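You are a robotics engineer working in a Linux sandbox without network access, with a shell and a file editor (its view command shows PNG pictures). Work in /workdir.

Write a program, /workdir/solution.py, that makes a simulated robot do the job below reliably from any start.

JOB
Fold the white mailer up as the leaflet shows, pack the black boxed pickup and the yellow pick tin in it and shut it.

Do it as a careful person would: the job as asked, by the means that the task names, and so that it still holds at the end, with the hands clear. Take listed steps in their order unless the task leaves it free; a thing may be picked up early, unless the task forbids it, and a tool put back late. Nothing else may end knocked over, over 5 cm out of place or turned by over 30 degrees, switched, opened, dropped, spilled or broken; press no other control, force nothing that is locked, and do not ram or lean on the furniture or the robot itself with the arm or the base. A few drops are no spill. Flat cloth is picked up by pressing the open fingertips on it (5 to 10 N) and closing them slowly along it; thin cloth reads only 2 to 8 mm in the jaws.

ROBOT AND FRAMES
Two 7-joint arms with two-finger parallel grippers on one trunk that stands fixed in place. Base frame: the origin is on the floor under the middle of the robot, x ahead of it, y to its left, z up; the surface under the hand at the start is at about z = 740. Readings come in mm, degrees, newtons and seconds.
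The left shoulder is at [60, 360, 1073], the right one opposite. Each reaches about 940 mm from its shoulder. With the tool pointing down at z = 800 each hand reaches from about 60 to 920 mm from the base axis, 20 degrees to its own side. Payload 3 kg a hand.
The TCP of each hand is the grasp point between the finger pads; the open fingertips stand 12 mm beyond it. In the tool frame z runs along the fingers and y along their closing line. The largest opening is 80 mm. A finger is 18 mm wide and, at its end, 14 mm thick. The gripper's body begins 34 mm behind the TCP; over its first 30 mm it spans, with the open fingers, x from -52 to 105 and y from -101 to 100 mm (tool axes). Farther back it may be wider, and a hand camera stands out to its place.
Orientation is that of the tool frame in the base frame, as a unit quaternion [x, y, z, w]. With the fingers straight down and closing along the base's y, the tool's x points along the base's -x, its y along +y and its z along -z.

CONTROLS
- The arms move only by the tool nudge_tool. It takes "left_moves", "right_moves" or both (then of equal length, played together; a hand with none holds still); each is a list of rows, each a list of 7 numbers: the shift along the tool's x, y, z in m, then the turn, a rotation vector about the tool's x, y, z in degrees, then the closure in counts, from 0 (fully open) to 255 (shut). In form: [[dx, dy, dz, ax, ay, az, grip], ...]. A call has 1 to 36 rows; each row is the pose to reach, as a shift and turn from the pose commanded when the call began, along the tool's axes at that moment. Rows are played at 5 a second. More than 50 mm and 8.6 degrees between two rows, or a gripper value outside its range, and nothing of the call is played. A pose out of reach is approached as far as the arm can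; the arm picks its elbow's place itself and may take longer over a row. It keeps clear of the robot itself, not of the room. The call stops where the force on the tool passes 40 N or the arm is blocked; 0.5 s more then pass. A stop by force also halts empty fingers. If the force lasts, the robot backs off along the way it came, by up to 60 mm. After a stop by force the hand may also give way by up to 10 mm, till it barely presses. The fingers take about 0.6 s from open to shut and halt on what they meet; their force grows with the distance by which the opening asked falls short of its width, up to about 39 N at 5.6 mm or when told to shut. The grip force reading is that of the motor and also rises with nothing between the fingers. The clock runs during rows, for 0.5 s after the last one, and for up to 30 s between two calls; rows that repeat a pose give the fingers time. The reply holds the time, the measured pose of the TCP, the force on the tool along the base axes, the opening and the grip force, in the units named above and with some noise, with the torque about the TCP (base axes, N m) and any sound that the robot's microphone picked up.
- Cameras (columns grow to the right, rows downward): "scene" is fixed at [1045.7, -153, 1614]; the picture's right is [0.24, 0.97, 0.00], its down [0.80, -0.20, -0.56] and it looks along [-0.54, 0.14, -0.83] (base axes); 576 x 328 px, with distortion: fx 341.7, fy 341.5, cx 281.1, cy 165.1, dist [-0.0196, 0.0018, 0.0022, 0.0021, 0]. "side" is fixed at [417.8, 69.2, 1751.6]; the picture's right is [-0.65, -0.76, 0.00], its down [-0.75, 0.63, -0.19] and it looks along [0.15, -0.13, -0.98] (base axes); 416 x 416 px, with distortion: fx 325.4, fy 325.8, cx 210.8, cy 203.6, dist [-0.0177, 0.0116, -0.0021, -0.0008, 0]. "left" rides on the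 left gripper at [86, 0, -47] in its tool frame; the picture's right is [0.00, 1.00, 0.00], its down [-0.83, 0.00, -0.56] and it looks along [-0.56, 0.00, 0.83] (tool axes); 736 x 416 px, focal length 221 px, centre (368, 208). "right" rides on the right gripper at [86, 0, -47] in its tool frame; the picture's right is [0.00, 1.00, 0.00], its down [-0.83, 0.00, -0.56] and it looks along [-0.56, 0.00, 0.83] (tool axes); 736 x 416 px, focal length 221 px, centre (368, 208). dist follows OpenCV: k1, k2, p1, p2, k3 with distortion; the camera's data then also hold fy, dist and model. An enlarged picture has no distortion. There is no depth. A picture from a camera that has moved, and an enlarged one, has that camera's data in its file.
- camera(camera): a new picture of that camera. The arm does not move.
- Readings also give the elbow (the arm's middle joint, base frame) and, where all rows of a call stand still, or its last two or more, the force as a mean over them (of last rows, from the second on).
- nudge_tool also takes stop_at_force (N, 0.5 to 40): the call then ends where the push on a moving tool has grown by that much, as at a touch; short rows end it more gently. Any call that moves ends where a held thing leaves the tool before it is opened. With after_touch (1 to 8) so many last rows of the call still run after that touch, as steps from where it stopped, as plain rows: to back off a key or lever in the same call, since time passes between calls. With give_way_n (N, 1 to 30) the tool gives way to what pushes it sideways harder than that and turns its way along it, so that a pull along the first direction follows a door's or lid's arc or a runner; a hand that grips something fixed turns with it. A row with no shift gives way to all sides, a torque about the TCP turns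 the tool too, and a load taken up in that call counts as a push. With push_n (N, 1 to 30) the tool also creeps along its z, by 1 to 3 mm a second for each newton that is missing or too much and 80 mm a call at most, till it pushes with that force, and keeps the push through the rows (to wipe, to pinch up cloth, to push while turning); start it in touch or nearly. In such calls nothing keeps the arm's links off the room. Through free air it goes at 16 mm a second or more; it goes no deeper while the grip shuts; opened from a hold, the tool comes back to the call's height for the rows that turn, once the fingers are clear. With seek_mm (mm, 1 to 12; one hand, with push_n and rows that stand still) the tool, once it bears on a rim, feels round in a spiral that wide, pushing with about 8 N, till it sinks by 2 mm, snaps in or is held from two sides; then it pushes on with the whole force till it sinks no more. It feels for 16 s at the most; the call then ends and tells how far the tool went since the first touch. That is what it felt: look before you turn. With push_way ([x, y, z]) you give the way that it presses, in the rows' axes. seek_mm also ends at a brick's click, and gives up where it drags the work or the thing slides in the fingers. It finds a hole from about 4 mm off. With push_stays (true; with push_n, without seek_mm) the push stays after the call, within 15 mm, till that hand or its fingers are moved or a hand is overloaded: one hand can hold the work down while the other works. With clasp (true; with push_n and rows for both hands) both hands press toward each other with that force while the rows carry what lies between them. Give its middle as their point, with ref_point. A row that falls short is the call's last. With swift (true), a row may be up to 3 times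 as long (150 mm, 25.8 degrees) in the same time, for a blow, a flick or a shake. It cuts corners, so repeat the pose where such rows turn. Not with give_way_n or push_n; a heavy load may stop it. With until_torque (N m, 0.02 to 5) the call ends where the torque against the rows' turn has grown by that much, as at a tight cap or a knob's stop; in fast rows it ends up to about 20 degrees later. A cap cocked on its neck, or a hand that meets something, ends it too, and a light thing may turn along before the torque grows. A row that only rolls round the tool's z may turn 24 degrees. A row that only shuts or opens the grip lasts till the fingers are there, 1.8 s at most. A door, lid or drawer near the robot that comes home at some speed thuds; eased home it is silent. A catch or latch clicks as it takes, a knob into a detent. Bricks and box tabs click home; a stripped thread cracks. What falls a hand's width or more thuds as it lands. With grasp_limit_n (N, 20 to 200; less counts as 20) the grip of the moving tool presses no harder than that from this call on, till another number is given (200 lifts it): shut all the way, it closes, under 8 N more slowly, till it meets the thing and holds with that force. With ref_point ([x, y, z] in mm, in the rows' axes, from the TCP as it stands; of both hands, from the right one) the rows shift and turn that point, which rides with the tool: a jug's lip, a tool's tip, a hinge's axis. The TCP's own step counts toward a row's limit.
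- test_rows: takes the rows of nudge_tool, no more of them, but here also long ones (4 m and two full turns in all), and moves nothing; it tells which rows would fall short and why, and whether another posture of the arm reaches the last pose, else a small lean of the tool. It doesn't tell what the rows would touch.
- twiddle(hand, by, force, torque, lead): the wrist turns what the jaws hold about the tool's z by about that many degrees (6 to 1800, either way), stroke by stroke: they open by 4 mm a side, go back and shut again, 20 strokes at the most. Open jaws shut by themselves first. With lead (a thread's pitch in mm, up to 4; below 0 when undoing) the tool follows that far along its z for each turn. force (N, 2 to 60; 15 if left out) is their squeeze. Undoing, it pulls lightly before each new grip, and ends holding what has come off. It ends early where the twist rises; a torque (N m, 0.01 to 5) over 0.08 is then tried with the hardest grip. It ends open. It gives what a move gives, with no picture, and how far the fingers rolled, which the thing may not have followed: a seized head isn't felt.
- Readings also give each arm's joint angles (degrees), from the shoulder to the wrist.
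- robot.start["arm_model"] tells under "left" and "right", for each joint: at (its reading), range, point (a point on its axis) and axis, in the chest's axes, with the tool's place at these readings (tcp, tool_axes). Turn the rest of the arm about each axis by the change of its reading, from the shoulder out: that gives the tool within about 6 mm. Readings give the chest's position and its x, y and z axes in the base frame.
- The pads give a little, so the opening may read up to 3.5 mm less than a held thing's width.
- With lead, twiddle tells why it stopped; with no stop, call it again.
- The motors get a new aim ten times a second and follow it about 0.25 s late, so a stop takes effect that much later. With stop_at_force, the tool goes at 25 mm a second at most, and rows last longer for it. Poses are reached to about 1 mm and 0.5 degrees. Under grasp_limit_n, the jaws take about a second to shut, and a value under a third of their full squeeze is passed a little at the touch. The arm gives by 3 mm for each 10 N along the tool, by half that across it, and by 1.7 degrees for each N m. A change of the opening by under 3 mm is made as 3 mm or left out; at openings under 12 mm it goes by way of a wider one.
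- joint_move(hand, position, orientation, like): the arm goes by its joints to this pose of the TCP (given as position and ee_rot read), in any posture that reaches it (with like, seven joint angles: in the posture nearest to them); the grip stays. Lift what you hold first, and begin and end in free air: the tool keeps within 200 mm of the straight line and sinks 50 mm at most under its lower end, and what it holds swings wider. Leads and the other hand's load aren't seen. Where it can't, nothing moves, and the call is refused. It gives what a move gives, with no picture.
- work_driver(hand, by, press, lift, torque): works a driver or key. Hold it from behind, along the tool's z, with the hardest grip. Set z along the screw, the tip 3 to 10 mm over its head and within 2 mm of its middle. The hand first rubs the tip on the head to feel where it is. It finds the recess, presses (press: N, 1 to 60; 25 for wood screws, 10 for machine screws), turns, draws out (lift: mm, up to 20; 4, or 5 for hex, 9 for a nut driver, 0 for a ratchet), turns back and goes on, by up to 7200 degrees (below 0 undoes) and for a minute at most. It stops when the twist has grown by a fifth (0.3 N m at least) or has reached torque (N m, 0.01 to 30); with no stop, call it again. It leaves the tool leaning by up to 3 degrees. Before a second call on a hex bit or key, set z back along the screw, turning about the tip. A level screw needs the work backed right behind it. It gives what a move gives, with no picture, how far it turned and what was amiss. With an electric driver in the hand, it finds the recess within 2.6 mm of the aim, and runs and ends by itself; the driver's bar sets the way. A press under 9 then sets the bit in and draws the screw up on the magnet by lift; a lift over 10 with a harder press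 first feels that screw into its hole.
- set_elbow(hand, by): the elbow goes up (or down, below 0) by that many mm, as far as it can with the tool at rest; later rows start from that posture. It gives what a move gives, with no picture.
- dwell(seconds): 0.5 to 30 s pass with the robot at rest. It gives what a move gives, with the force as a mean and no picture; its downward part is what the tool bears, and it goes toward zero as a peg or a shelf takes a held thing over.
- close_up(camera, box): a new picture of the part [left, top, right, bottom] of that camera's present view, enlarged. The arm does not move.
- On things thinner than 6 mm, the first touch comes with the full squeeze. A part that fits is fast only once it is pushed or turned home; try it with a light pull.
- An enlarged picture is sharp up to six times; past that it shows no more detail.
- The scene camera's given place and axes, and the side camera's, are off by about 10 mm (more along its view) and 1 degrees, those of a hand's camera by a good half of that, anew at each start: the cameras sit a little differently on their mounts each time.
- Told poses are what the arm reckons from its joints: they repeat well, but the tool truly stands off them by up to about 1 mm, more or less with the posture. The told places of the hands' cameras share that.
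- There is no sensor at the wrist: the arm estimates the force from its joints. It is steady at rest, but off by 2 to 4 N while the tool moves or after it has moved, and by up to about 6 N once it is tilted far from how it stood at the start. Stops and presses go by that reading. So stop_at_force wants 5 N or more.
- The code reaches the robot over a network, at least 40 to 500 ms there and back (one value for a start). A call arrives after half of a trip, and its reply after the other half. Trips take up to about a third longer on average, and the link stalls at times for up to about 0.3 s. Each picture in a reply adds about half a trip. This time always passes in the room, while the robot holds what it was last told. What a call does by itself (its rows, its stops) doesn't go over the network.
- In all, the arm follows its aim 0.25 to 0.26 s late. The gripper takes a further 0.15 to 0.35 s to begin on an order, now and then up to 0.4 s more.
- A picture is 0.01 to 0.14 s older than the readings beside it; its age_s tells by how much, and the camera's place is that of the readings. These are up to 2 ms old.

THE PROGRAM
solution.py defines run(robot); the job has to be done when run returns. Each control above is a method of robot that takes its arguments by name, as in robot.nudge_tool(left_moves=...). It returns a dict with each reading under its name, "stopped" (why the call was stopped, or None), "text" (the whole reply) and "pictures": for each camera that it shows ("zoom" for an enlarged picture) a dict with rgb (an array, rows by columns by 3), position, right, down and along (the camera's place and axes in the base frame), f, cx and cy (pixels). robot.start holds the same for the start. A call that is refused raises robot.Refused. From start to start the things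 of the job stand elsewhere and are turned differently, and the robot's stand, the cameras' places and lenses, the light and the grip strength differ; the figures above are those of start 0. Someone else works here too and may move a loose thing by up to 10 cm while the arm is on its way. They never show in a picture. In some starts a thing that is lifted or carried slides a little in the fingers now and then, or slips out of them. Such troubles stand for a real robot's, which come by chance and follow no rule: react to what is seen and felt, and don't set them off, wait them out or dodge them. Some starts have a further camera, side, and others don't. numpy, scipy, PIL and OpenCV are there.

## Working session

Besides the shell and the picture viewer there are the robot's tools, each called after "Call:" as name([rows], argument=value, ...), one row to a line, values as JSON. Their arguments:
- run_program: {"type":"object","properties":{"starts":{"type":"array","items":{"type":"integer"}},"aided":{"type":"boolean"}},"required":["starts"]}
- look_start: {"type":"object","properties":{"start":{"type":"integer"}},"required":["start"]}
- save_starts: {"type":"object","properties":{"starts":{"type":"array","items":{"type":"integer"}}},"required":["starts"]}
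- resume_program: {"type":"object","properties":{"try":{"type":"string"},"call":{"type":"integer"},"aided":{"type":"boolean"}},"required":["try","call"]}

Start 0 reads:
time: 0.0
left_position: [622.5, 291.4, 1036.9]
left_ee_rot: [0.0, 1.0, 0.0, 0.0]
left_force: [-0.5, -0.2, -0.2]
left_ft_torque: [0.01, -0.06, 0.01]
left_width: 80.2
left_grip_force: 0.0
left_joint angles: [4.6, 5.1, 2.4, 117.4, -0.3, 57.5, 7.1]
left_elbow: [170.0, 347.9, 1380.0]
right_position: [582.7, -295.1, 1024.7]
right_ee_rot: [0.001, 1.0, 0.0, 0.0]
right_force: [0.0, 0.0, 0.0]
right_ft_torque: [0.0, 0.0, 0.0]
right_width: 80.2
right_grip_force: 0.2
right_joint angles: [4.5, -0.6, 2.6, 126.5, 0.1, 54.0, 7.2]
right_elbow: [138.1, -349.9, 1389.9]
chest position: [0.1, 0.1, 1073.0]
chest axes: [[1.0, 0.0, 0.0], [0.0, 1.0, 0.0], [0.0, 0.0, 1.0]]
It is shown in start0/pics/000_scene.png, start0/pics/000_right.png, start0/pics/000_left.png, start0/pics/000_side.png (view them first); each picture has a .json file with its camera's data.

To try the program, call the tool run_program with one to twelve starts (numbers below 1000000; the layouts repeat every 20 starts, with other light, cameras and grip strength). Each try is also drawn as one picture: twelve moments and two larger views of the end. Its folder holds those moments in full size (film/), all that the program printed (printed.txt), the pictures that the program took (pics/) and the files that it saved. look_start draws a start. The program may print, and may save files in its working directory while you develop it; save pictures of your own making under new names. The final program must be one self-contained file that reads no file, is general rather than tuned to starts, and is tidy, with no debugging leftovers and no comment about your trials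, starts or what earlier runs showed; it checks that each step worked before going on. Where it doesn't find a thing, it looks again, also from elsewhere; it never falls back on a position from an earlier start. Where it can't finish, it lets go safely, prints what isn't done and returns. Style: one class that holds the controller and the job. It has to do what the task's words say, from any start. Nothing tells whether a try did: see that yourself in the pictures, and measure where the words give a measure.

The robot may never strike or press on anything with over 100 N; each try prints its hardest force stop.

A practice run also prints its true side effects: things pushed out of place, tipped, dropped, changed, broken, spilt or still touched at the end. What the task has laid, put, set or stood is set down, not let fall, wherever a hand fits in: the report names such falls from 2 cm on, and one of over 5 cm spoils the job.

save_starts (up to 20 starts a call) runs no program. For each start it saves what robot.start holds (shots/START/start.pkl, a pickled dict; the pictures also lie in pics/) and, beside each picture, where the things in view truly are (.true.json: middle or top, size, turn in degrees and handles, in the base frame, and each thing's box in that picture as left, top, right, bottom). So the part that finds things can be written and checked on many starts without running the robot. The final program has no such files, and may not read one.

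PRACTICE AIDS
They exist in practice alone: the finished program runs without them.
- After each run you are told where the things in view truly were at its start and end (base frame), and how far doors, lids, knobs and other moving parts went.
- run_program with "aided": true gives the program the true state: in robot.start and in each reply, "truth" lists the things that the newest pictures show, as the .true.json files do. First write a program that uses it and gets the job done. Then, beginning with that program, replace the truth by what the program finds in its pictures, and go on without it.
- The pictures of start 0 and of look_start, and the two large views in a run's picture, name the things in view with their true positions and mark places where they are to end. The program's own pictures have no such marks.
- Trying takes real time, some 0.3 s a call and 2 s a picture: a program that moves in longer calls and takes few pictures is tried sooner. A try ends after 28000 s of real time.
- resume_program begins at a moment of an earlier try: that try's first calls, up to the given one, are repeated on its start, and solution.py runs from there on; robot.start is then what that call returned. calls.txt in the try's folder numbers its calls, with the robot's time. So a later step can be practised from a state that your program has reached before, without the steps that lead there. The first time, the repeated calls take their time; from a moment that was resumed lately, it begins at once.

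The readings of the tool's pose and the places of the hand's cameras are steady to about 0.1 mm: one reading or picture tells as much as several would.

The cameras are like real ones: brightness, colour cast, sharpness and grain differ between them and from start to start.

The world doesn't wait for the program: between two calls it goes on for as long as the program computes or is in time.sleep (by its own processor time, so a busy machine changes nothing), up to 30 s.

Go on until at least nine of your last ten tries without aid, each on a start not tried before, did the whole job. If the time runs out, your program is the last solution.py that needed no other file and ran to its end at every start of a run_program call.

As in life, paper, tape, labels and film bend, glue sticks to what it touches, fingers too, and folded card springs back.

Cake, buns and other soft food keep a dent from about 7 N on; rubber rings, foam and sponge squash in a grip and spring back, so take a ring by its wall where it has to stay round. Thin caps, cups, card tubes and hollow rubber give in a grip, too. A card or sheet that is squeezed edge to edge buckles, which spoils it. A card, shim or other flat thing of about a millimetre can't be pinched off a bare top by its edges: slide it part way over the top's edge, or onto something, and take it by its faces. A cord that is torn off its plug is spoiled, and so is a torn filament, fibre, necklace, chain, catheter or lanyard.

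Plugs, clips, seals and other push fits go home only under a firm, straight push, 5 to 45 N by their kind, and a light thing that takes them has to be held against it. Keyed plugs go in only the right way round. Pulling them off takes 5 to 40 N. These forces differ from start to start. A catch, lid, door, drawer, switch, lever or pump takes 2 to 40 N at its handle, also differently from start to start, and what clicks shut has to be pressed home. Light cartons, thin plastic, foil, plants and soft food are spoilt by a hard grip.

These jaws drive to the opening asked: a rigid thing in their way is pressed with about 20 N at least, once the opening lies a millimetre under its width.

```bash
cd /workdir; ls -laR . | head -60; cat start0/pics/*.json; nproc; free -g; python3 -V
```

```text
.:
total 16
drwxr-xr-x  4 agent agent 4096 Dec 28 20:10 .
drwxr-xr-x 22 root  root  4096 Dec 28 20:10 ..
drwxr-xr-x  2 agent agent 4096 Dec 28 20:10 pics
drwxr-xr-x  3 agent agent 4096 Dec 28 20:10 start0

./pics:
total 8
drwxr-xr-x 2 agent agent 4096 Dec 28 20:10 .
drwxr-xr-x 4 agent agent 4096 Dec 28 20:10 ..

./start0:
total 12
drwxr-xr-x 3 agent agent 4096 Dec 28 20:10 .
drwxr-xr-x 4 agent agent 4096 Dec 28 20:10 ..
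drwxr-xr-x 2 agent agent 4096 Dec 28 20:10 pics

./start0/pics:
total 1428
drwxr-xr-x 2 agent agent   4096 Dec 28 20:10 .
drwxr-xr-x 3 agent agent   4096 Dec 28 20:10 ..
-rw-r--r-- 1 agent agent    193 Jan  1  1970 000_left.json
-rw-r--r-- 1 agent agent 420798 Jan  1  1970 000_left.png
-rw-r--r-- 1 agent agent    195 Jan  1  1970 000_right.json
-rw-r--r-- 1 agent agent 380927 Jan  1  1970 000_right.png
-rw-r--r-- 1 agent agent    275 Jan  1  1970 000_scene.json
-rw-r--r-- 1 agent agent 320706 Jan  1  1970 000_scene.png
-rw-r--r-- 1 agent agent    275 Jan  1  1970 000_side.json
-rw-r--r-- 1 agent agent 310288 Jan  1  1970 000_side.png
{"position": [536.9, 290.0, 1084.0], "right": [-0.0005, 1.0, 0.0001], "down": [0.8257, 0.0004, 0.5641], "along": [0.5641, 0.0004, -0.8257], "f": 221.4, "cx": 368.0, "cy": 208.0, "age_s": 0.028}{"position": [498.2, -293.8, 1073.0], "right": [0.0021, 1.0, 0.0007], "down": [0.8256, -0.0022, 0.5644], "along": [0.5644, -0.0006, -0.8256], "f": 221.4, "cx": 368.0, "cy": 208.0, "age_s": 0.045}{"position": [1045.7, -153.0, 1614.0], "right": [0.2439, 0.9698, 0.0], "down": [0.8044, -0.2023, -0.5586], "along": [-0.5417, 0.1362, -0.8294], "f": 341.7, "cx": 281.1, "cy": 165.1, "fy": 341.5, "dist": [-0.0196, 0.0018, 0.0022, 0.0021, 0], "model": "radial", "age_s": 0.091}{"position": [417.8, 69.2, 1751.6], "right": [-0.6468, -0.7626, 0.0], "down": [-0.7482, 0.6346, -0.1938], "along": [0.1478, -0.1253, -0.981], "f": 325.4, "cx": 210.8, "cy": 203.6, "fy": 325.8, "dist": [-0.0177, 0.0116, -0.0021, -0.0008, 0], "model": "radial", "age_s": 0.043}2
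               total        used        free      shared  buff/cache   available
Mem:               3           0           3           0           0           3
Swap:              0           0           0
Python 3.13.15
```

View /workdir/start0/pics/000_scene.png

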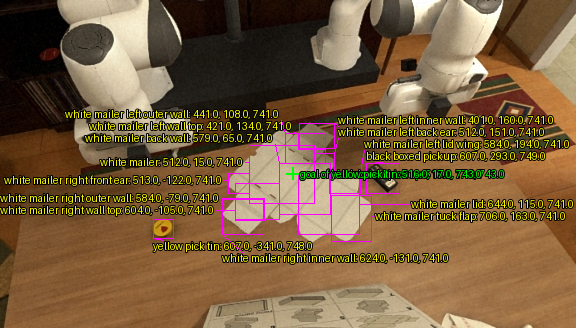

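View /workdir/start0/pics/000_side.png

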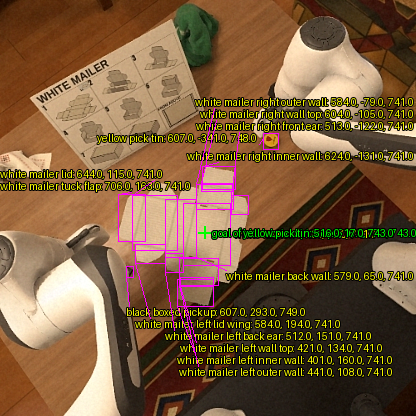

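View /workdir/start0/pics/000_left.png

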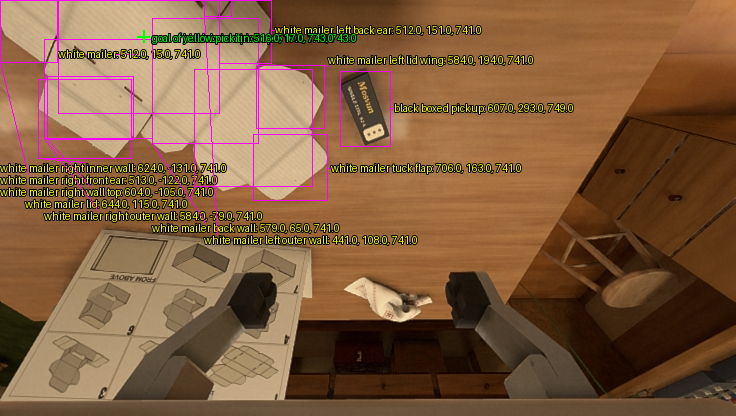

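View /workdir/start0/pics/000_right.png

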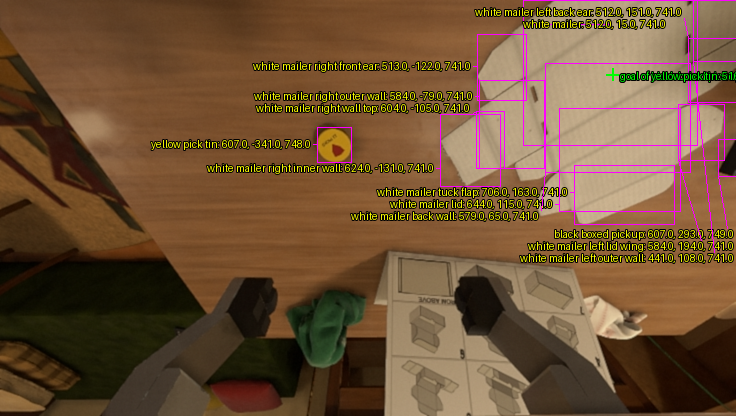

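Call:
save_starts(starts=[0,1,2,3,4,5,6,7,8,9,10,11,12,13,14,15,16,17,18,19])

```text
shots/0: start.pkl, pics/000_scene.true.json, pics/000_right.true.json, pics/000_left.true.json, pics/000_side.true.json
shots/1: start.pkl, pics/000_scene.true.json, pics/000_right.true.json, pics/000_left.true.json, pics/000_side.true.json
shots/2: start.pkl, pics/000_scene.true.json, pics/000_right.true.json, pics/000_left.true.json, pics/000_side.true.json
shots/3: start.pkl, pics/000_scene.true.json, pics/000_right.true.json, pics/000_left.true.json, pics/000_side.true.json
shots/4: start.pkl, pics/000_scene.true.json, pics/000_right.true.json, pics/000_left.true.json, pics/000_side.true.json
shots/5: start.pkl, pics/000_scene.true.json, pics/000_right.true.json, pics/000_left.true.json, pics/000_side.true.json
shots/6: start.pkl, pics/000_scene.true.json, pics/000_right.true.json, pics/000_left.true.json, pics/000_side.true.json
shots/7: start.pkl, pics/000_scene.true.json, pics/000_right.true.json, pics/000_left.true.json, pics/000_side.true.json
shots/8: start.pkl, pics/000_scene.true.json, pics/000_right.true.json, pics/000_left.true.json, pics/000_side.true.json
shots/9: start.pkl, pics/000_scene.true.json, pics/000_right.true.json, pics/000_left.true.json, pics/000_side.true.json
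shots/10: start.pkl, pics/000_scene.true.json, pics/000_right.true.json, pics/000_left.true.json, pics/000_side.true.json
shots/11: start.pkl, pics/000_scene.true.json, pics/000_right.true.json, pics/000_left.true.json, pics/000_side.true.json
shots/12: start.pkl, pics/000_scene.true.json, pics/000_right.true.json, pics/000_left.true.json, pics/000_side.true.json
shots/13: start.pkl, pics/000_scene.true.json, pics/000_right.true.json, pics/000_left.true.json, pics/000_side.true.json
shots/14: start.pkl, pics/000_scene.true.json, pics/000_right.true.json, pics/000_left.true.json, pics/000_side.true.json
shots/15: start.pkl, pics/000_scene.true.json, pics/000_right.true.json, pics/000_left.true.json, pics/000_side.true.json
shots/16: start.pkl, pics/000_scene.true.json, pics/000_right.true.json, pics/000_left.true.json, pics/000_side.true.json
shots/17: start.pkl, pics/000_scene.true.json, pics/000_right.true.json, pics/000_left.true.json, pics/000_side.true.json
shots/18: start.pkl, pics/000_scene.true.json, pics/000_right.true.json, pics/000_left.true.json, pics/000_side.true.json
shots/19: start.pkl, pics/000_scene.true.json, pics/000_right.true.json, pics/000_left.true.json, pics/000_side.true.json
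```

```bash
cd /workdir; ls shots/0 shots/0/pics shots/1/pics; cat shots/0/pics/000_scene.true.json; echo; python3 -c "
import pickle
d=pickle.load(open('shots/0/start.pkl','rb'))
for k,v in d.items():
    if k!='pictures': print(k,':',v)
for k,v in d['pictures'].items(): print(k,{a:(b if a!='rgb' else b.shape) for a,b in v.items()})
"; pip list 2>/dev/null
```

```text
shots/0:
pics
start.pkl

shots/0/pics:
000_left.json
000_left.png
000_left.true.json
000_right.json
000_right.png
000_right.true.json
000_scene.json
000_scene.png
000_scene.true.json
000_side.json
000_side.png
000_side.true.json

shots/1/pics:
000_left.json
000_left.png
000_left.true.json
000_right.json
000_right.png
000_right.true.json
000_scene.json
000_scene.png
000_scene.true.json
000_side.json
000_side.png
000_side.true.json
{"time_s": 0.0, "things": [{"name": "white mailer", "centre": [512.0, 15.0, 741.0], "size": [176.0, 108.0, 3.0], "yaw": -53.0, "tilt": 0, "foot_top_z": [740.0, 743.0], "box": [249, 145, 314, 203]}, {"name": "black boxed pickup", "centre": [607.0, 293.0, 749.0], "size": [88.0, 40.0, 18.0], "yaw": 22.0, "tilt": 0, "foot_top_z": [740.0, 758.0], "box": [366, 163, 399, 193]}, {"name": "white mailer inside", "top": [516.0, 17.0, 743.0], "size": [132.0, 81.0], "yaw": -53.0}, {"name": "yellow pick tin", "centre": [607.0, -341.0, 748.0], "size": [49.0, 49.0, 16.0], "yaw": -54.0, "tilt": 0, "foot_top_z": [740.0, 756.0], "box": [153, 219, 173, 238]}, {"name": "white mailer left lid wing", "centre": [584.0, 194.0, 741.0], "handles": [[580.0, 217.0, 741.0]], "moves": "turns", "axis": [0.79, 0.61, 0.0], "pivot": [596.0, 175.0, 741.0], "now": 0.0, "shut_open": [90.0, 0.0], "box": [329, 171, 360, 193]}, {"name": "white mailer right inner wall", "centre": [624.0, -131.0, 741.0], "handles": [[637.0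, -148.0, 741.0]], "moves": "turns", "axis": [-0.79, -0.61, 0.0], "pivot": [606.0, -108.0, 741.0], "now": 0.0, "shut_open": [90.0, 0.0], "box": [222, 199, 263, 234]}, {"name": "white mailer tuck flap", "centre": [706.0, 163.0, 741.0], "handles": [[720.0, 174.0, 741.0]], "moves": "turns", "axis": [0.61, -0.79, 0.0], "pivot": [685.0, 147.0, 741.0], "now": -0.0, "shut_open": [90.0, 0.0], "box": [331, 195, 371, 241]}, {"name": "white mailer right front ear", "centre": [513.0, -122.0, 741.0], "handles": [[528.0, -134.0, 741.0]], "moves": "turns", "axis": [-0.79, -0.61, 0.0], "pivot": [497.0, -104.0, 741.0], "now": -0.0, "shut_open": [90.0, 0.0], "box": [228, 173, 249, 193]}, {"name": "white mailer right wall top", "centre": [604.0, -105.0, 741.0], "moves": "turns", "axis": [-0.79, -0.61, 0.0], "pivot": [602.0, -102.0, 741.0], "now": 0.0, "shut_open": [90.0, 0.0], "box": [235, 198, 264, 220]}, {"name": "white mailer lid", "centre": [644.0, 115.0, 741.0], "moves": "turns", "axis": [0.61, -0.79, 0.0], "pivot": [602.0, 83.0, 741.0], "now": -0.0, "shut_open": [90.0, 0.0], "box": [298, 175, 359, 234]}, {"name": "white mailer left back ear", "centre": [512.0, 151.0, 741.0], "handles": [[497.0, 163.0, 741.0]], "moves": "turns", "axis": [0.79, 0.61, 0.0], "pivot": [528.0, 133.0, 741.0], "now": 0.0, "shut_open": [90.0, 0.0], "box": [314, 153, 334, 173]}, {"name": "white mailer right outer wall", "centre": [584.0, -79.0, 741.0], "moves": "turns", "axis": [-0.79, -0.61, 0.0], "pivot": [566.0, -56.0, 741.0], "now": -0.0, "shut_open": [90.0, 0.0], "box": [235, 183, 279, 219]}, {"name": "white mailer back wall", "centre": [579.0, 65.0, 741.0], "moves": "turns", "axis": [0.61, -0.79, 0.0], "pivot": [555.0, 47.0, 741.0], "now": -0.0, "shut_open": [90.0, 0.0], "box": [279, 163, 330, 214]}, {"name":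 "white mailer left wall top", "centre": [421.0, 134.0, 741.0], "moves": "turns", "axis": [0.79, 0.61, 0.0], "pivot": [423.0, 131.0, 741.0], "now": 0.0, "shut_open": [90.0, 0.0], "box": [298, 133, 325, 149]}, {"name": "white mailer left inner wall", "centre": [401.0, 160.0, 741.0], "handles": [[388.0, 177.0, 741.0]], "moves": "turns", "axis": [0.79, 0.61, 0.0], "pivot": [419.0, 137.0, 741.0], "now": 0.0, "shut_open": [90.0, 0.0], "box": [299, 123, 334, 148]}, {"name": "white mailer left outer wall", "centre": [441.0, 108.0, 741.0], "moves": "turns", "axis": [0.79, 0.61, 0.0], "pivot": [459.0, 85.0, 741.0], "now": -0.0, "shut_open": [90.0, 0.0], "box": [285, 133, 325, 163]}]}
stopped : None
text : time: 0.0
left_position: [622.5, 291.4, 1036.9]
left_ee_rot: [0.0, 1.0, 0.0, 0.0]
left_force: [-0.5, -0.2, -0.2]
left_ft_torque: [0.01, -0.06, 0.01]
left_width: 80.2
left_grip_force: 0.0
left_joint angles: [4.6, 5.1, 2.4, 117.4, -0.3, 57.5, 7.1]
left_elbow: [170.0, 347.9, 1380.0]
right_position: [582.7, -295.1, 1024.7]
right_ee_rot: [0.001, 1.0, 0.0, 0.0]
right_force: [0.0, 0.0, 0.0]
right_ft_torque: [0.0, 0.0, 0.0]
right_width: 80.2
right_grip_force: 0.2
right_joint angles: [4.5, -0.6, 2.6, 126.5, 0.1, 54.0, 7.2]
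right_elbow: [138.1, -349.9, 1389.9]
chest position: [0.1, 0.1, 1073.0]
chest axes: [[1.0, 0.0, 0.0], [0.0, 1.0, 0.0], [0.0, 0.0, 1.0]]
time : 0.0
left_position : [622.5, 291.4, 1036.9]
left_ee_rot : [0.0, 1.0, 0.0, 0.0]
left_force : [-0.5, -0.2, -0.2]
left_ft_torque : [0.01, -0.06, 0.01]
left_width : 80.2
left_grip_force : 0.0
left_joint angles : [4.6, 5.1, 2.4, 117.4, -0.3, 57.5, 7.1]
left_elbow : [170.0, 347.9, 1380.0]
right_position : [582.7, -295.1, 1024.7]
right_ee_rot : [0.001, 1.0, 0.0, 0.0]
right_force : [0.0, 0.0, 0.0]
right_ft_torque : [0.0, 0.0, 0.0]
right_width : 80.2
right_grip_force : 0.2
right_joint angles : [4.5, -0.6, 2.6, 126.5, 0.1, 54.0, 7.2]
right_elbow : [138.1, -349.9, 1389.9]
chest position : [0.1, 0.1, 1073.0]
chest axes : [[1.0, 0.0, 0.0], [0.0, 1.0, 0.0], [0.0, 0.0, 1.0]]
arm_model : {'left': {'at': [4.63, 5.09, 2.39, 117.38, -0.25, 57.51, 7.14], 'range': [[-164.0, 164.0], [-99.0, 99.0], [-164.0, 164.0], [6.0, 174.0], [-164.0, 164.0], [-33.0, 179.0], [-209.0, 119.0]], 'point': [[60.0, 360.0, 0.0], [60.0, 360.0, 0.0], [88.0, 357.7, 314.8], [169.5, 347.7, 307.4], [535.0, 302.3, 170.9], [535.0, 302.3, 170.9], [622.3, 291.3, 63.9]], 'axis': [[0.0, 0.0, -1.0], [0.0807, 0.9967, 0.0], [-0.0885, 0.0072, -0.9961], [0.1219, 0.9925, -0.0037], [-0.8371, 0.1049, 0.5369], [0.1243, 0.9922, 0.0], [-0.0004, 0.0, 1.0]], 'slides': [False, False, False, False, False, False, False], 'tcp': [622.4, 291.3, -36.1], 'tool_axes': [[-1.0, 0.0, -0.0004], [0.0, 1.0, 0.0], [0.0004, 0.0, -1.0]]}, 'right': {'at': [4.49, -0.64, 2.58, 126.53, 0.07, 54.05, 7.16], 'range': [[-164.0, 164.0], [-99.0, 99.0], [-164.0, 164.0], [6.0, 174.0], [-164.0, 164.0], [-33.0, 179.0], [-209.0, 119.0]], 'point': [[60.0, -360.0, 0.0], [60.0, -360.0, 0.0], [56.5, -360.3, 316.0], [138.4, -350.1, 316.9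], [495.1, -306.0, 158.6], [495.1, -306.0, 158.6], [582.5, -295.2, 51.6]], 'axis': [[0.0, 0.0, 1.0], [-0.0782, 0.9969, 0.0], [-0.0111, -0.0009, 0.9999], [-0.123, 0.9924, -0.0005], [0.8039, 0.0993, -0.5864], [-0.1223, 0.9925, 0.0005], [0.0008, 0.0006, -1.0]], 'slides': [False, False, False, False, False, False, False], 'tcp': [582.6, -295.1, -48.4], 'tool_axes': [[-1.0, 0.0023, -0.0008], [0.0023, 1.0, 0.0006], [0.0008, 0.0006, -1.0]]}}
scene {'position': array([1045.7, -153. , 1614. ]), 'right': array([0.2439, 0.9698, 0.    ]), 'down': array([ 0.8044, -0.2023, -0.5586]), 'along': array([-0.5417,  0.1362, -0.8294]), 'f': 341.7, 'cx': 281.1, 'cy': 165.1, 'fy': 341.5, 'dist': array([-0.0196,  0.0018,  0.0022,  0.0021,  0.    ]), 'model': 'radial', 'age_s': 0.091, 'rgb': (328, 576, 3)}
right {'position': array([ 498.2, -293.8, 1073. ]), 'right': array([2.1e-03, 1.0e+00, 7.0e-04]), 'down': array([ 0.8256, -0.0022,  0.5644]), 'along': array([ 5.644e-01, -6.000e-04, -8.256e-01]), 'f': 221.4, 'cx': 368.0, 'cy': 208.0, 'age_s': 0.045, 'rgb': (416, 736, 3)}
left {'position': array([ 536.9,  290. , 1084. ]), 'right': array([-5.e-04,  1.e+00,  1.e-04]), 'down': array([8.257e-01, 4.000e-04, 5.641e-01]), 'along': array([ 5.641e-01,  4.000e-04, -8.257e-01]), 'f': 221.4, 'cx': 368.0, 'cy': 208.0, 'age_s': 0.028, 'rgb': (416, 736, 3)}
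side {'position': array([ 417.8,   69.2, 1751.6]), 'right': array([-0.6468, -0.7626,  0.    ]), 'down': array([-0.7482,  0.6346, -0.1938]), 'along': array([ 0.1478, -0.1253, -0.981 ]), 'f': 325.4, 'cx': 210.8, 'cy': 203.6, 'fy': 325.8, 'dist': array([-0.0177,  0.0116, -0.0021, -0.0008,  0.    ]), 'model': 'radial', 'age_s': 0.043, 'rgb': (416, 416, 3)}
```

```bash
cd /workdir; cat > summ.py <<'E'
import json,pickle,glob
for s in range(20):
    T={}
    for f in glob.glob(f'shots/{s}/pics/*.true.json'):
        for t in json.load(open(f))['things']: T[t['name']]=t
    d=pickle.load(open(f'shots/{s}/start.pkl','rb'))
    print(s,list(d['pictures']),d['left_position'],d['right_position'],d['chest position'])
    for n,t in T.items():
        if 'moves' not in t: print('    ',n,t.get('centre',t.get('top')),t['size'],t['yaw'])
    print('     n parts',len(T))
E
python3 summ.py
python3 -c "
from PIL import Image
W=Image.new('RGB',(576*3,328*4))
for s in range(12):
    W.paste(Image.open(f'shots/{s}/pics/000_scene.png'),(576*(s%3),328*(s//3)))
W.save('/tmp/a.png')
W=Image.new('RGB',(576*3,328*3))
for s in range(8):
    W.paste(Image.open(f'shots/{s+12}/pics/000_scene.png'),(576*(s%3),328*(s//3)))
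W.save('/tmp/b.png')
"; python3 -c "import numpy,scipy,cv2,PIL;print(numpy.__version__,scipy.__version__,cv2.__version__,PIL.__version__)"; python3 -c "import mujoco"; python3 -c "import matplotlib"; which gcc g++ cc
```

```text
0 ['scene', 'right', 'left', 'side'] [622.5, 291.4, 1036.9] [582.7, -295.1, 1024.7] [0.1, 0.1, 1073.0]
     white mailer [512.0, 15.0, 741.0] [176.0, 108.0, 3.0] -53.0
     black boxed pickup [607.0, 293.0, 749.0] [88.0, 40.0, 18.0] 22.0
     white mailer inside [516.0, 17.0, 743.0] [132.0, 81.0] -53.0
     yellow pick tin [607.0, -341.0, 748.0] [49.0, 49.0, 16.0] -54.0
     n parts 16
1 ['scene', 'right', 'left', 'side'] [480.5, 314.7, 984.4] [537.7, -105.3, 978.3] [0.1, 0.0, 1073.0]
     white mailer [405.0, 94.0, 741.0] [176.0, 108.0, 3.0] -86.0
     black boxed pickup [483.0, 349.0, 749.0] [88.0, 40.0, 18.0] -71.0
     white mailer inside [409.0, 94.0, 743.0] [132.0, 81.0] -86.0
     yellow pick tin [458.0, -303.0, 748.0] [49.0, 49.0, 16.0] -120.0
     n parts 16
2 ['scene', 'right', 'left', 'side'] [530.7, 182.8, 1006.6] [470.4, -289.2, 1037.0] [-0.2, -0.1, 1072.9]
     white mailer [485.0, -51.0, 741.0] [176.0, 108.0, 3.0] -118.0
     black boxed pickup [504.0, 280.0, 749.0] [88.0, 40.0, 18.0] 91.0
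     white mailer inside [488.0, -53.0, 743.0] [132.0, 81.0] -118.0
     yellow pick tin [509.0, -360.0, 748.0] [49.0, 49.0, 16.0] -89.0
     n parts 16
3 ['scene', 'right', 'left', 'side'] [585.7, 199.6, 1015.6] [557.0, -270.8, 1068.7] [0.2, -0.0, 1073.0]
     white mailer [376.0, -20.0, 741.0] [176.0, 108.0, 3.0] -103.0
     black boxed pickup [437.0, 246.0, 749.0] [88.0, 40.0, 18.0] -49.0
     white mailer inside [380.0, -21.0, 743.0] [132.0, 81.0] -103.0
     yellow pick tin [441.0, -388.0, 748.0] [49.0, 49.0, 16.0] -87.0
     mailer leaflet [770.0, -69.0, 873.0] [420.0, 193.0, 265.0] -79.0
     n parts 16
4 ['scene', 'right', 'left', 'side'] [534.9, 263.7, 1011.5] [602.1, -274.5, 1031.8] [0.1, 0.1, 1072.9]
     white mailer [379.0, 7.0, 741.0] [176.0, 108.0, 3.0] -36.0
     black boxed pickup [352.0, 351.0, 749.0] [88.0, 40.0, 18.0] 10.0
     white mailer inside [381.0, 10.0, 743.0] [132.0, 81.0] -36.0
     yellow pick tin [411.0, -299.0, 748.0] [49.0, 49.0, 16.0] -122.0
     mailer leaflet [739.0, -20.0, 873.0] [420.0, 193.0, 265.0] -97.0
2.3.5 1.16.1 4.12.0 12.3.0Traceback (most recent call last):
  File "/workdir/summ.py", line 9, in <module>
    if 'moves' not in t: print('    ',n,t.get('centre',t.get('top')),t['size'],t['yaw'])
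                                                                     ~^^^^^^^^
KeyError: 'size'
Traceback (most recent call last):
  File "<string>", line 1, in <module>
    import matplotlib
ModuleNotFoundError: No module named 'matplotlib'
which: no gcc in (/usr/local/sbin:/usr/local/bin:/usr/sbin:/usr/bin:/sbin:/bin)
which: no g++ in (/usr/local/sbin:/usr/local/bin:/usr/sbin:/usr/bin:/sbin:/bin)
which: no cc in (/usr/local/sbin:/usr/local/bin:/usr/sbin:/usr/bin:/sbin:/bin)
```

View /tmp/a.png

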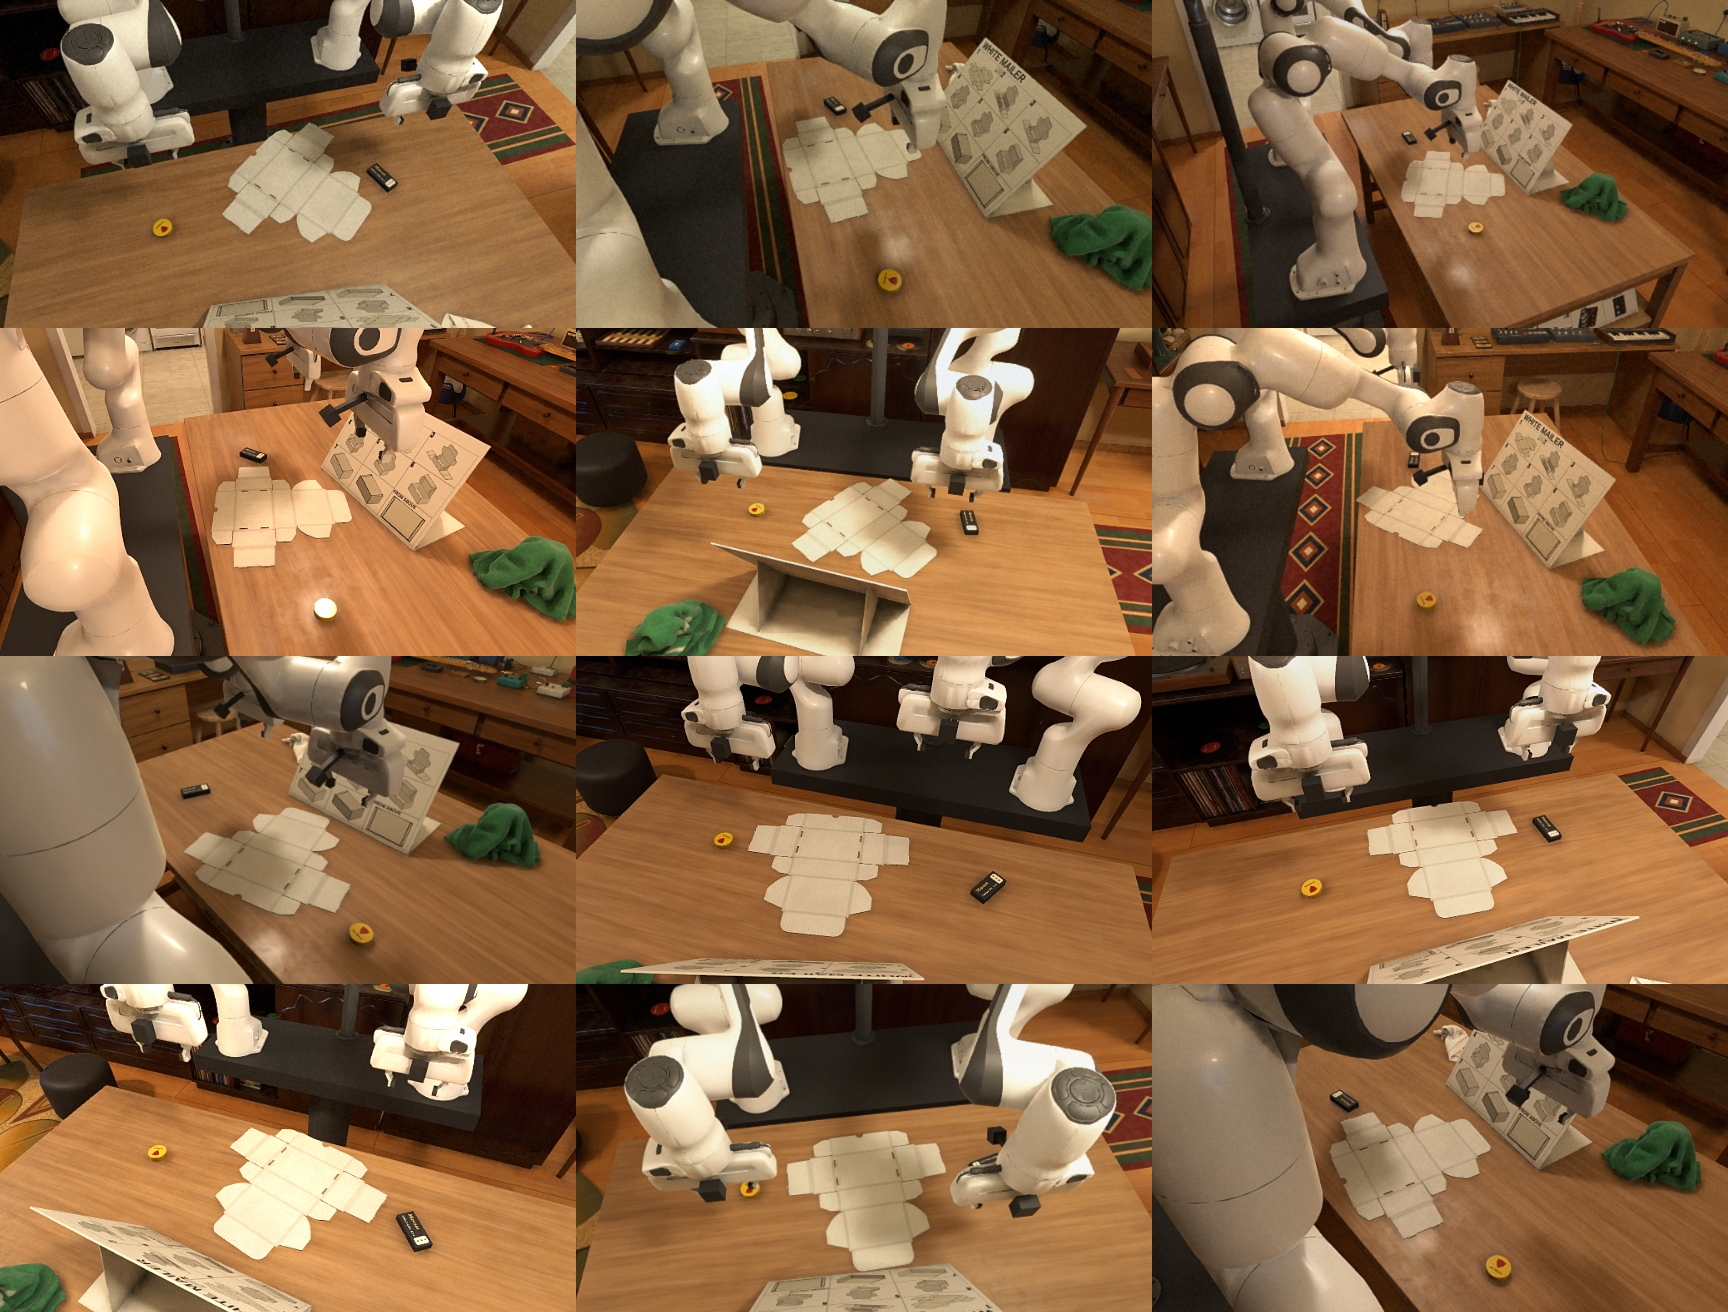

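View /tmp/b.png

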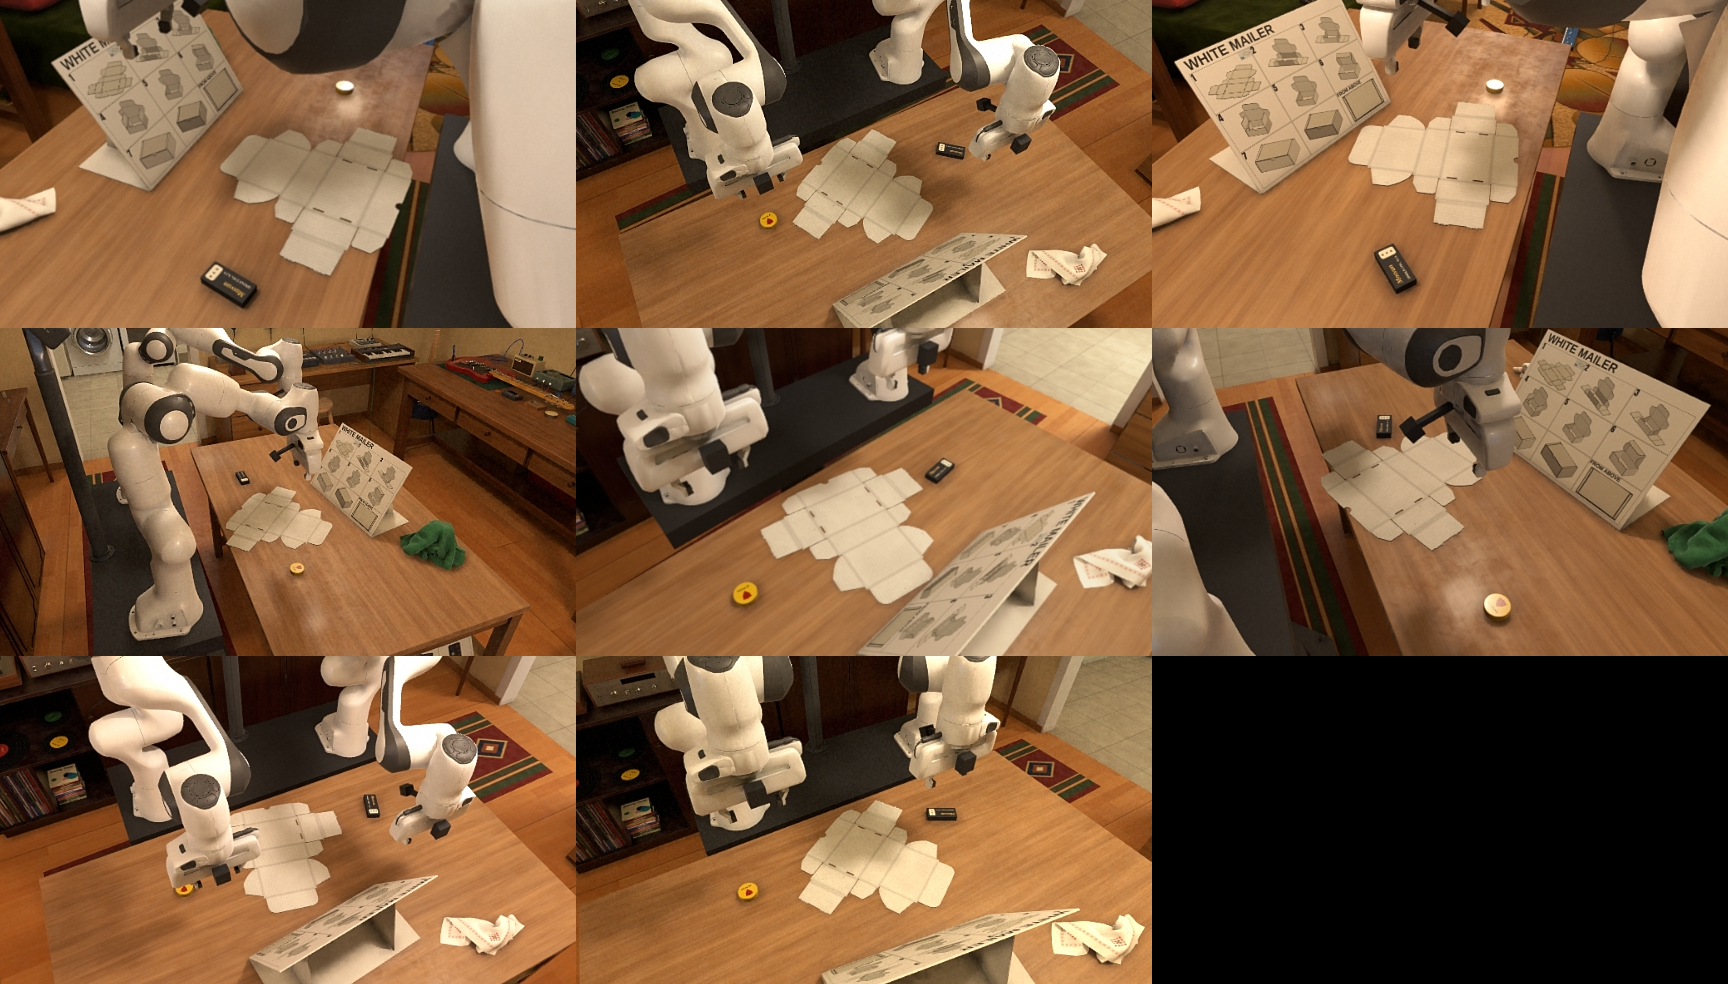

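```bash
cd /workdir; cat > summ.py <<'E'
import json,pickle,glob
for s in range(20):
    T={}
    for f in glob.glob(f'shots/{s}/pics/*.true.json'):
        for t in json.load(open(f))['things']: T[t['name']]=t
    d=pickle.load(open(f'shots/{s}/start.pkl','rb'))
    print(s,list(d['pictures']),d['left_position'],d['right_position'],d['chest position'])
    for n,t in T.items():
        if 'moves' not in t and 'inside' not in n: print('    ',n,t.get('centre',t.get('top')),t.get('size'),t.get('yaw'), t if 'size' not in t else '')
E
python3 summ.py; python3 -c "import mujoco; print(mujoco.__version__)"; python3 -m pip list 2>/dev/null | head -50
```

```text
0 ['scene', 'right', 'left', 'side'] [622.5, 291.4, 1036.9] [582.7, -295.1, 1024.7] [0.1, 0.1, 1073.0]
     white mailer [512.0, 15.0, 741.0] [176.0, 108.0, 3.0] -53.0 
     black boxed pickup [607.0, 293.0, 749.0] [88.0, 40.0, 18.0] 22.0 
     yellow pick tin [607.0, -341.0, 748.0] [49.0, 49.0, 16.0] -54.0 
1 ['scene', 'right', 'left', 'side'] [480.5, 314.7, 984.4] [537.7, -105.3, 978.3] [0.1, 0.0, 1073.0]
     white mailer [405.0, 94.0, 741.0] [176.0, 108.0, 3.0] -86.0 
     black boxed pickup [483.0, 349.0, 749.0] [88.0, 40.0, 18.0] -71.0 
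     yellow pick tin [458.0, -303.0, 748.0] [49.0, 49.0, 16.0] -120.0 
2 ['scene', 'right', 'left', 'side'] [530.7, 182.8, 1006.6] [470.4, -289.2, 1037.0] [-0.2, -0.1, 1072.9]
     white mailer [485.0, -51.0, 741.0] [176.0, 108.0, 3.0] -118.0 
     black boxed pickup [504.0, 280.0, 749.0] [88.0, 40.0, 18.0] 91.0 
     yellow pick tin [509.0, -360.0, 748.0] [49.0, 49.0, 16.0] -89.0 
3 ['scene', 'right', 'left', 'side'] [585.7, 199.6, 1015.6] [557.0, -270.8, 1068.7] [0.2, -0.0, 1073.0]
     white mailer [376.0, -20.0, 741.0] [176.0, 108.0, 3.0] -103.0 
     black boxed pickup [437.0, 246.0, 749.0] [88.0, 40.0, 18.0] -49.0 
     yellow pick tin [441.0, -388.0, 748.0] [49.0, 49.0, 16.0] -87.0 
     mailer leaflet [770.0, -69.0, 873.0] [420.0, 193.0, 265.0] -79.0 
4 ['scene', 'right', 'left', 'side'] [534.9, 263.7, 1011.5] [602.1, -274.5, 1031.8] [0.1, 0.1, 1072.9]
     white mailer [379.0, 7.0, 741.0] [176.0, 108.0, 3.0] -36.0 
     black boxed pickup [352.0, 351.0, 749.0] [88.0, 40.0, 18.0] 10.0 
     yellow pick tin [411.0, -299.0, 748.0] [49.0, 49.0, 16.0] -122.0 
     mailer leaflet [739.0, -20.0, 873.0] [420.0, 193.0, 265.0] -97.0 
     green t-shirt [866.0, -347.0, 774.0] None None {'name': 'green t-shirt', 'centre': [866.0, -347.0, 774.0], 'corners': [[856.0, -456.0, 749.0], [968.0, -371.0, 742.0], [791.0, -244.0, 746.0], [759.0, -328.0, 753.0]], 'top_z': 860.0, 'own_corners': [[797.0, -347.0, 742.0], [854.0, -348.0, 741.0], [894.0, -441.0, 741.0], [807.0, -265.0, 745.0]], 'lies_open': 0.21, 'neck': [957.0, -353.0, 741.0]}
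5 ['scene', 'right', 'left', 'side'] [552.4, 291.3, 1034.4] [656.1, -227.6, 993.7] [0.1, -0.0, 1072.9]
     white mailer [566.0, 23.0, 741.0] [176.0, 108.0, 3.0] -38.0 
     black boxed pickup [580.0, 334.0, 749.0] [88.0, 40.0, 18.0] 82.0 
     yellow pick tin [566.0, -330.0, 748.0] [49.0, 49.0, 16.0] -74.0 
6 ['scene', 'right', 'left', 'side'] [584.4, 132.7, 1010.3] [536.2, -224.2, 1006.0] [-0.0, -0.1, 1073.1]
     white mailer [446.0, -60.0, 741.0] [176.0, 108.0, 3.0] -70.0 
     black boxed pickup [505.0, 352.0, 749.0] [88.0, 40.0, 18.0] -18.0 
     yellow pick tin [467.0, -352.0, 748.0] [49.0, 49.0, 16.0] -100.0 
7 ['scene', 'right', 'left', 'side'] [407.0, 55.7, 1081.9] [447.3, -410.7, 986.5] [-0.0, -0.0, 1072.9]
     white mailer [429.0, -197.0, 741.0] [176.0, 108.0, 3.0] -81.0 
     black boxed pickup [462.0, 218.0, 749.0] [88.0, 40.0, 18.0] 147.0 
     yellow pick tin [499.0, -472.0, 748.0] [49.0, 49.0, 16.0] -105.0 
8 ['scene', 'right', 'left', 'side'] [501.5, 117.5, 1056.5] [504.4, -363.7, 1029.7] [-0.1, -0.1, 1073.1]
     white mailer [393.0, -78.0, 741.0] [176.0, 108.0, 3.0] -94.0 
     black boxed pickup [467.0, 215.0, 749.0] [88.0, 40.0, 18.0] 5.0 
     yellow pick tin [498.0, -447.0, 748.0] [49.0, 49.0, 16.0] -68.0 
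9 ['scene', 'right', 'left', 'side'] [432.2, 287.6, 978.0] [631.5, -199.6, 1075.0] [-0.2, 0.0, 1073.1]
     white mailer [553.0, 79.0, 741.0] [176.0, 108.0, 3.0] -104.0 
     black boxed pickup [640.0, 369.0, 749.0] [88.0, 40.0, 18.0] 36.0 
     yellow pick tin [644.0, -305.0, 748.0] [49.0, 49.0, 16.0] -75.0 
10 ['scene', 'right', 'left', 'side'] [614.6, 140.8, 1018.0] [522.2, -347.8, 1012.6] [0.1, -0.1, 1073.1]
     white mailer [365.0, -65.0, 741.0] [176.0, 108.0, 3.0] -88.0 
     black boxed pickup [401.0, 262.0, 749.0] [88.0, 40.0, 18.0] -76.0 
     yellow pick tin [391.0, -375.0, 748.0] [49.0, 49.0, 16.0] -94.0 
     mailer leaflet [736.0, -120.0, 873.0] [420.0, 193.0, 265.0] -92.0 
11 ['scene', 'right', 'left', 'side'] [502.2, 157.8, 1007.4] [586.5, -297.3, 1000.6] [0.1, 0.1, 1072.9]
     white mailer [396.0, -25.0, 741.0] [176.0, 108.0, 3.0] -103.0 
     black boxed pickup [451.0, 261.0, 749.0] [88.0, 40.0, 18.0] 96.0 
     yellow pick tin [401.0, -395.0, 748.0] [49.0, 49.0, 16.0] -78.0 
     mailer leaflet [802.0, -84.0, 873.0] [420.0, 193.0, 265.0] -99.0 
12 ['scene', 'right', 'left', 'side'] [646.1, -12.1, 1075.8] [491.4, -478.4, 979.2] [-0.0, -0.0, 1072.9]
     white mailer [326.0, -136.0, 741.0] [176.0, 108.0, 3.0] -96.0 
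     black boxed pickup [449.0, 159.0, 749.0] [88.0, 40.0, 18.0] -12.0 
     yellow pick tin [429.0, -505.0, 748.0] [49.0, 49.0, 16.0] -117.0 
     mailer leaflet [786.0, -196.0, 873.0] [420.0, 193.0, 265.0] -92.0 
13 ['scene', 'right', 'left', 'side'] [654.8, 236.3, 1039.5] [485.0, -313.4, 1058.3] [0.0, 0.1, 1073.0]
     white mailer [387.0, -48.0, 741.0] [176.0, 108.0, 3.0] -63.0 
     black boxed pickup [454.0, 294.0, 749.0] [88.0, 40.0, 18.0] -133.0 
     yellow pick tin [404.0, -318.0, 748.0] [49.0, 49.0, 16.0] -84.0 
     mailer leaflet [803.0, -56.0, 873.0] [420.0, 193.0, 265.0] -90.0 
     napkin [932.0, 362.0, 758.0] None None {'name': 'napkin', 'centre': [932.0, 362.0, 758.0], 'corners': [[896.0, 230.0, 741.0], [956.0, 471.0, 741.0], [956.0, 471.0, 741.0], [841.0, 287.0, 744.0]], 'top_z': 798.0, 'own_corners': [[956.0, 471.0, 741.0], [912.0, 389.0, 742.0], [896.0, 230.0, 741.0], [984.0, 339.0, 741.0]], 'lies_open': 0.26, 'box': [363, 223, 470, 282]}
14 ['scene', 'right', 'left', 'side'] [476.2, -90.1, 1049.3] [414.6, -442.2, 1038.5] [0.0, -0.0, 1072.9]
     white mailer [383.0, -221.0, 741.0] [176.0, 108.0, 3.0] -79.0 
     black boxed pickup [414.0, 122.0, 749.0] [88.0, 40.0, 18.0] -39.0 
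     yellow pick tin [399.0, -518.0, 748.0] [49.0, 49.0, 16.0] -103.0 
15 ['scene', 'right', 'left', 'side'] [642.4, 203.7, 1082.8] [527.5, -199.7, 1066.3] [0.1, -0.0, 1072.9]
     white mailer [457.0, 7.0, 741.0] [176.0, 108.0, 3.0] -136.0 
     black boxed pickup [451.0, 298.0, 749.0] [88.0, 40.0, 18.0] -88.0 
     yellow pick tin [465.0, -324.0, 748.0] [49.0, 49.0, 16.0] -96.0 
16 ['scene', 'right', 'left', 'side'] [408.5, 39.1, 1070.1] [398.8, -396.2, 1056.7] [-0.2, 0.0, 1073.1]
     white mailer [385.0, -114.0, 741.0] [176.0, 108.0, 3.0] -100.0 
     black boxed pickup [455.0, 170.0, 749.0] [88.0, 40.0, 18.0] 96.0 
     yellow pick tin [431.0, -429.0, 748.0] [49.0, 49.0, 16.0] -98.0 
17 ['scene', 'right', 'left', 'side'] [544.4, 264.0, 1076.2] [508.6, -233.2, 1005.7] [0.0, -0.2, 1072.9]
     white mailer [438.0, 10.0, 741.0] [176.0, 108.0, 3.0] -70.0 
     black boxed pickup [510.0, 244.0, 749.0] [88.0, 40.0, 18.0] 70.0 
     yellow pick tin [519.0, -376.0, 748.0] [49.0, 49.0, 16.0] -80.0 
18 ['scene', 'right', 'left', 'side'] [652.6, 185.4, 994.2] [565.3, -316.2, 1015.1] [0.1, -0.1, 1072.9]
     white mailer [327.0, -69.0, 741.0] [176.0, 108.0, 3.0] -102.0 
     black boxed pickup [364.0, 270.0, 749.0] [88.0, 40.0, 18.0] -23.0 
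     yellow pick tin [400.0, -388.0, 748.0] [49.0, 49.0, 16.0] -109.0 
     mailer leaflet [739.0, -80.0, 873.0] [420.0, 193.0, 265.0] -84.0 
     napkin [882.0, 312.0, 758.0] None None {'name': 'napkin', 'centre': [882.0, 312.0, 758.0], 'corners': [[846.0, 180.0, 741.0], [906.0, 421.0, 741.0], [906.0, 421.0, 741.0], [791.0, 237.0, 744.0]], 'top_z': 798.0, 'own_corners': [[906.0, 421.0, 741.0], [862.0, 339.0, 742.0], [846.0, 180.0, 741.0], [934.0, 288.0, 741.0]], 'lies_open': 0.26, 'box': [365, 222, 489, 291]}
19 ['scene', 'right', 'left', 'side'] [481.2, 59.3, 1021.7] [428.2, -359.1, 1072.0] [0.0, 0.1, 1073.1]
     white mailer [363.0, -113.0, 741.0] [176.0, 108.0, 3.0] -58.0 
     black boxed pickup [371.0, 181.0, 749.0] [88.0, 40.0, 18.0] -119.0 
     yellow pick tin [359.0, -425.0, 748.0] [49.0, 49.0, 16.0] -86.0 
3.10.0
```

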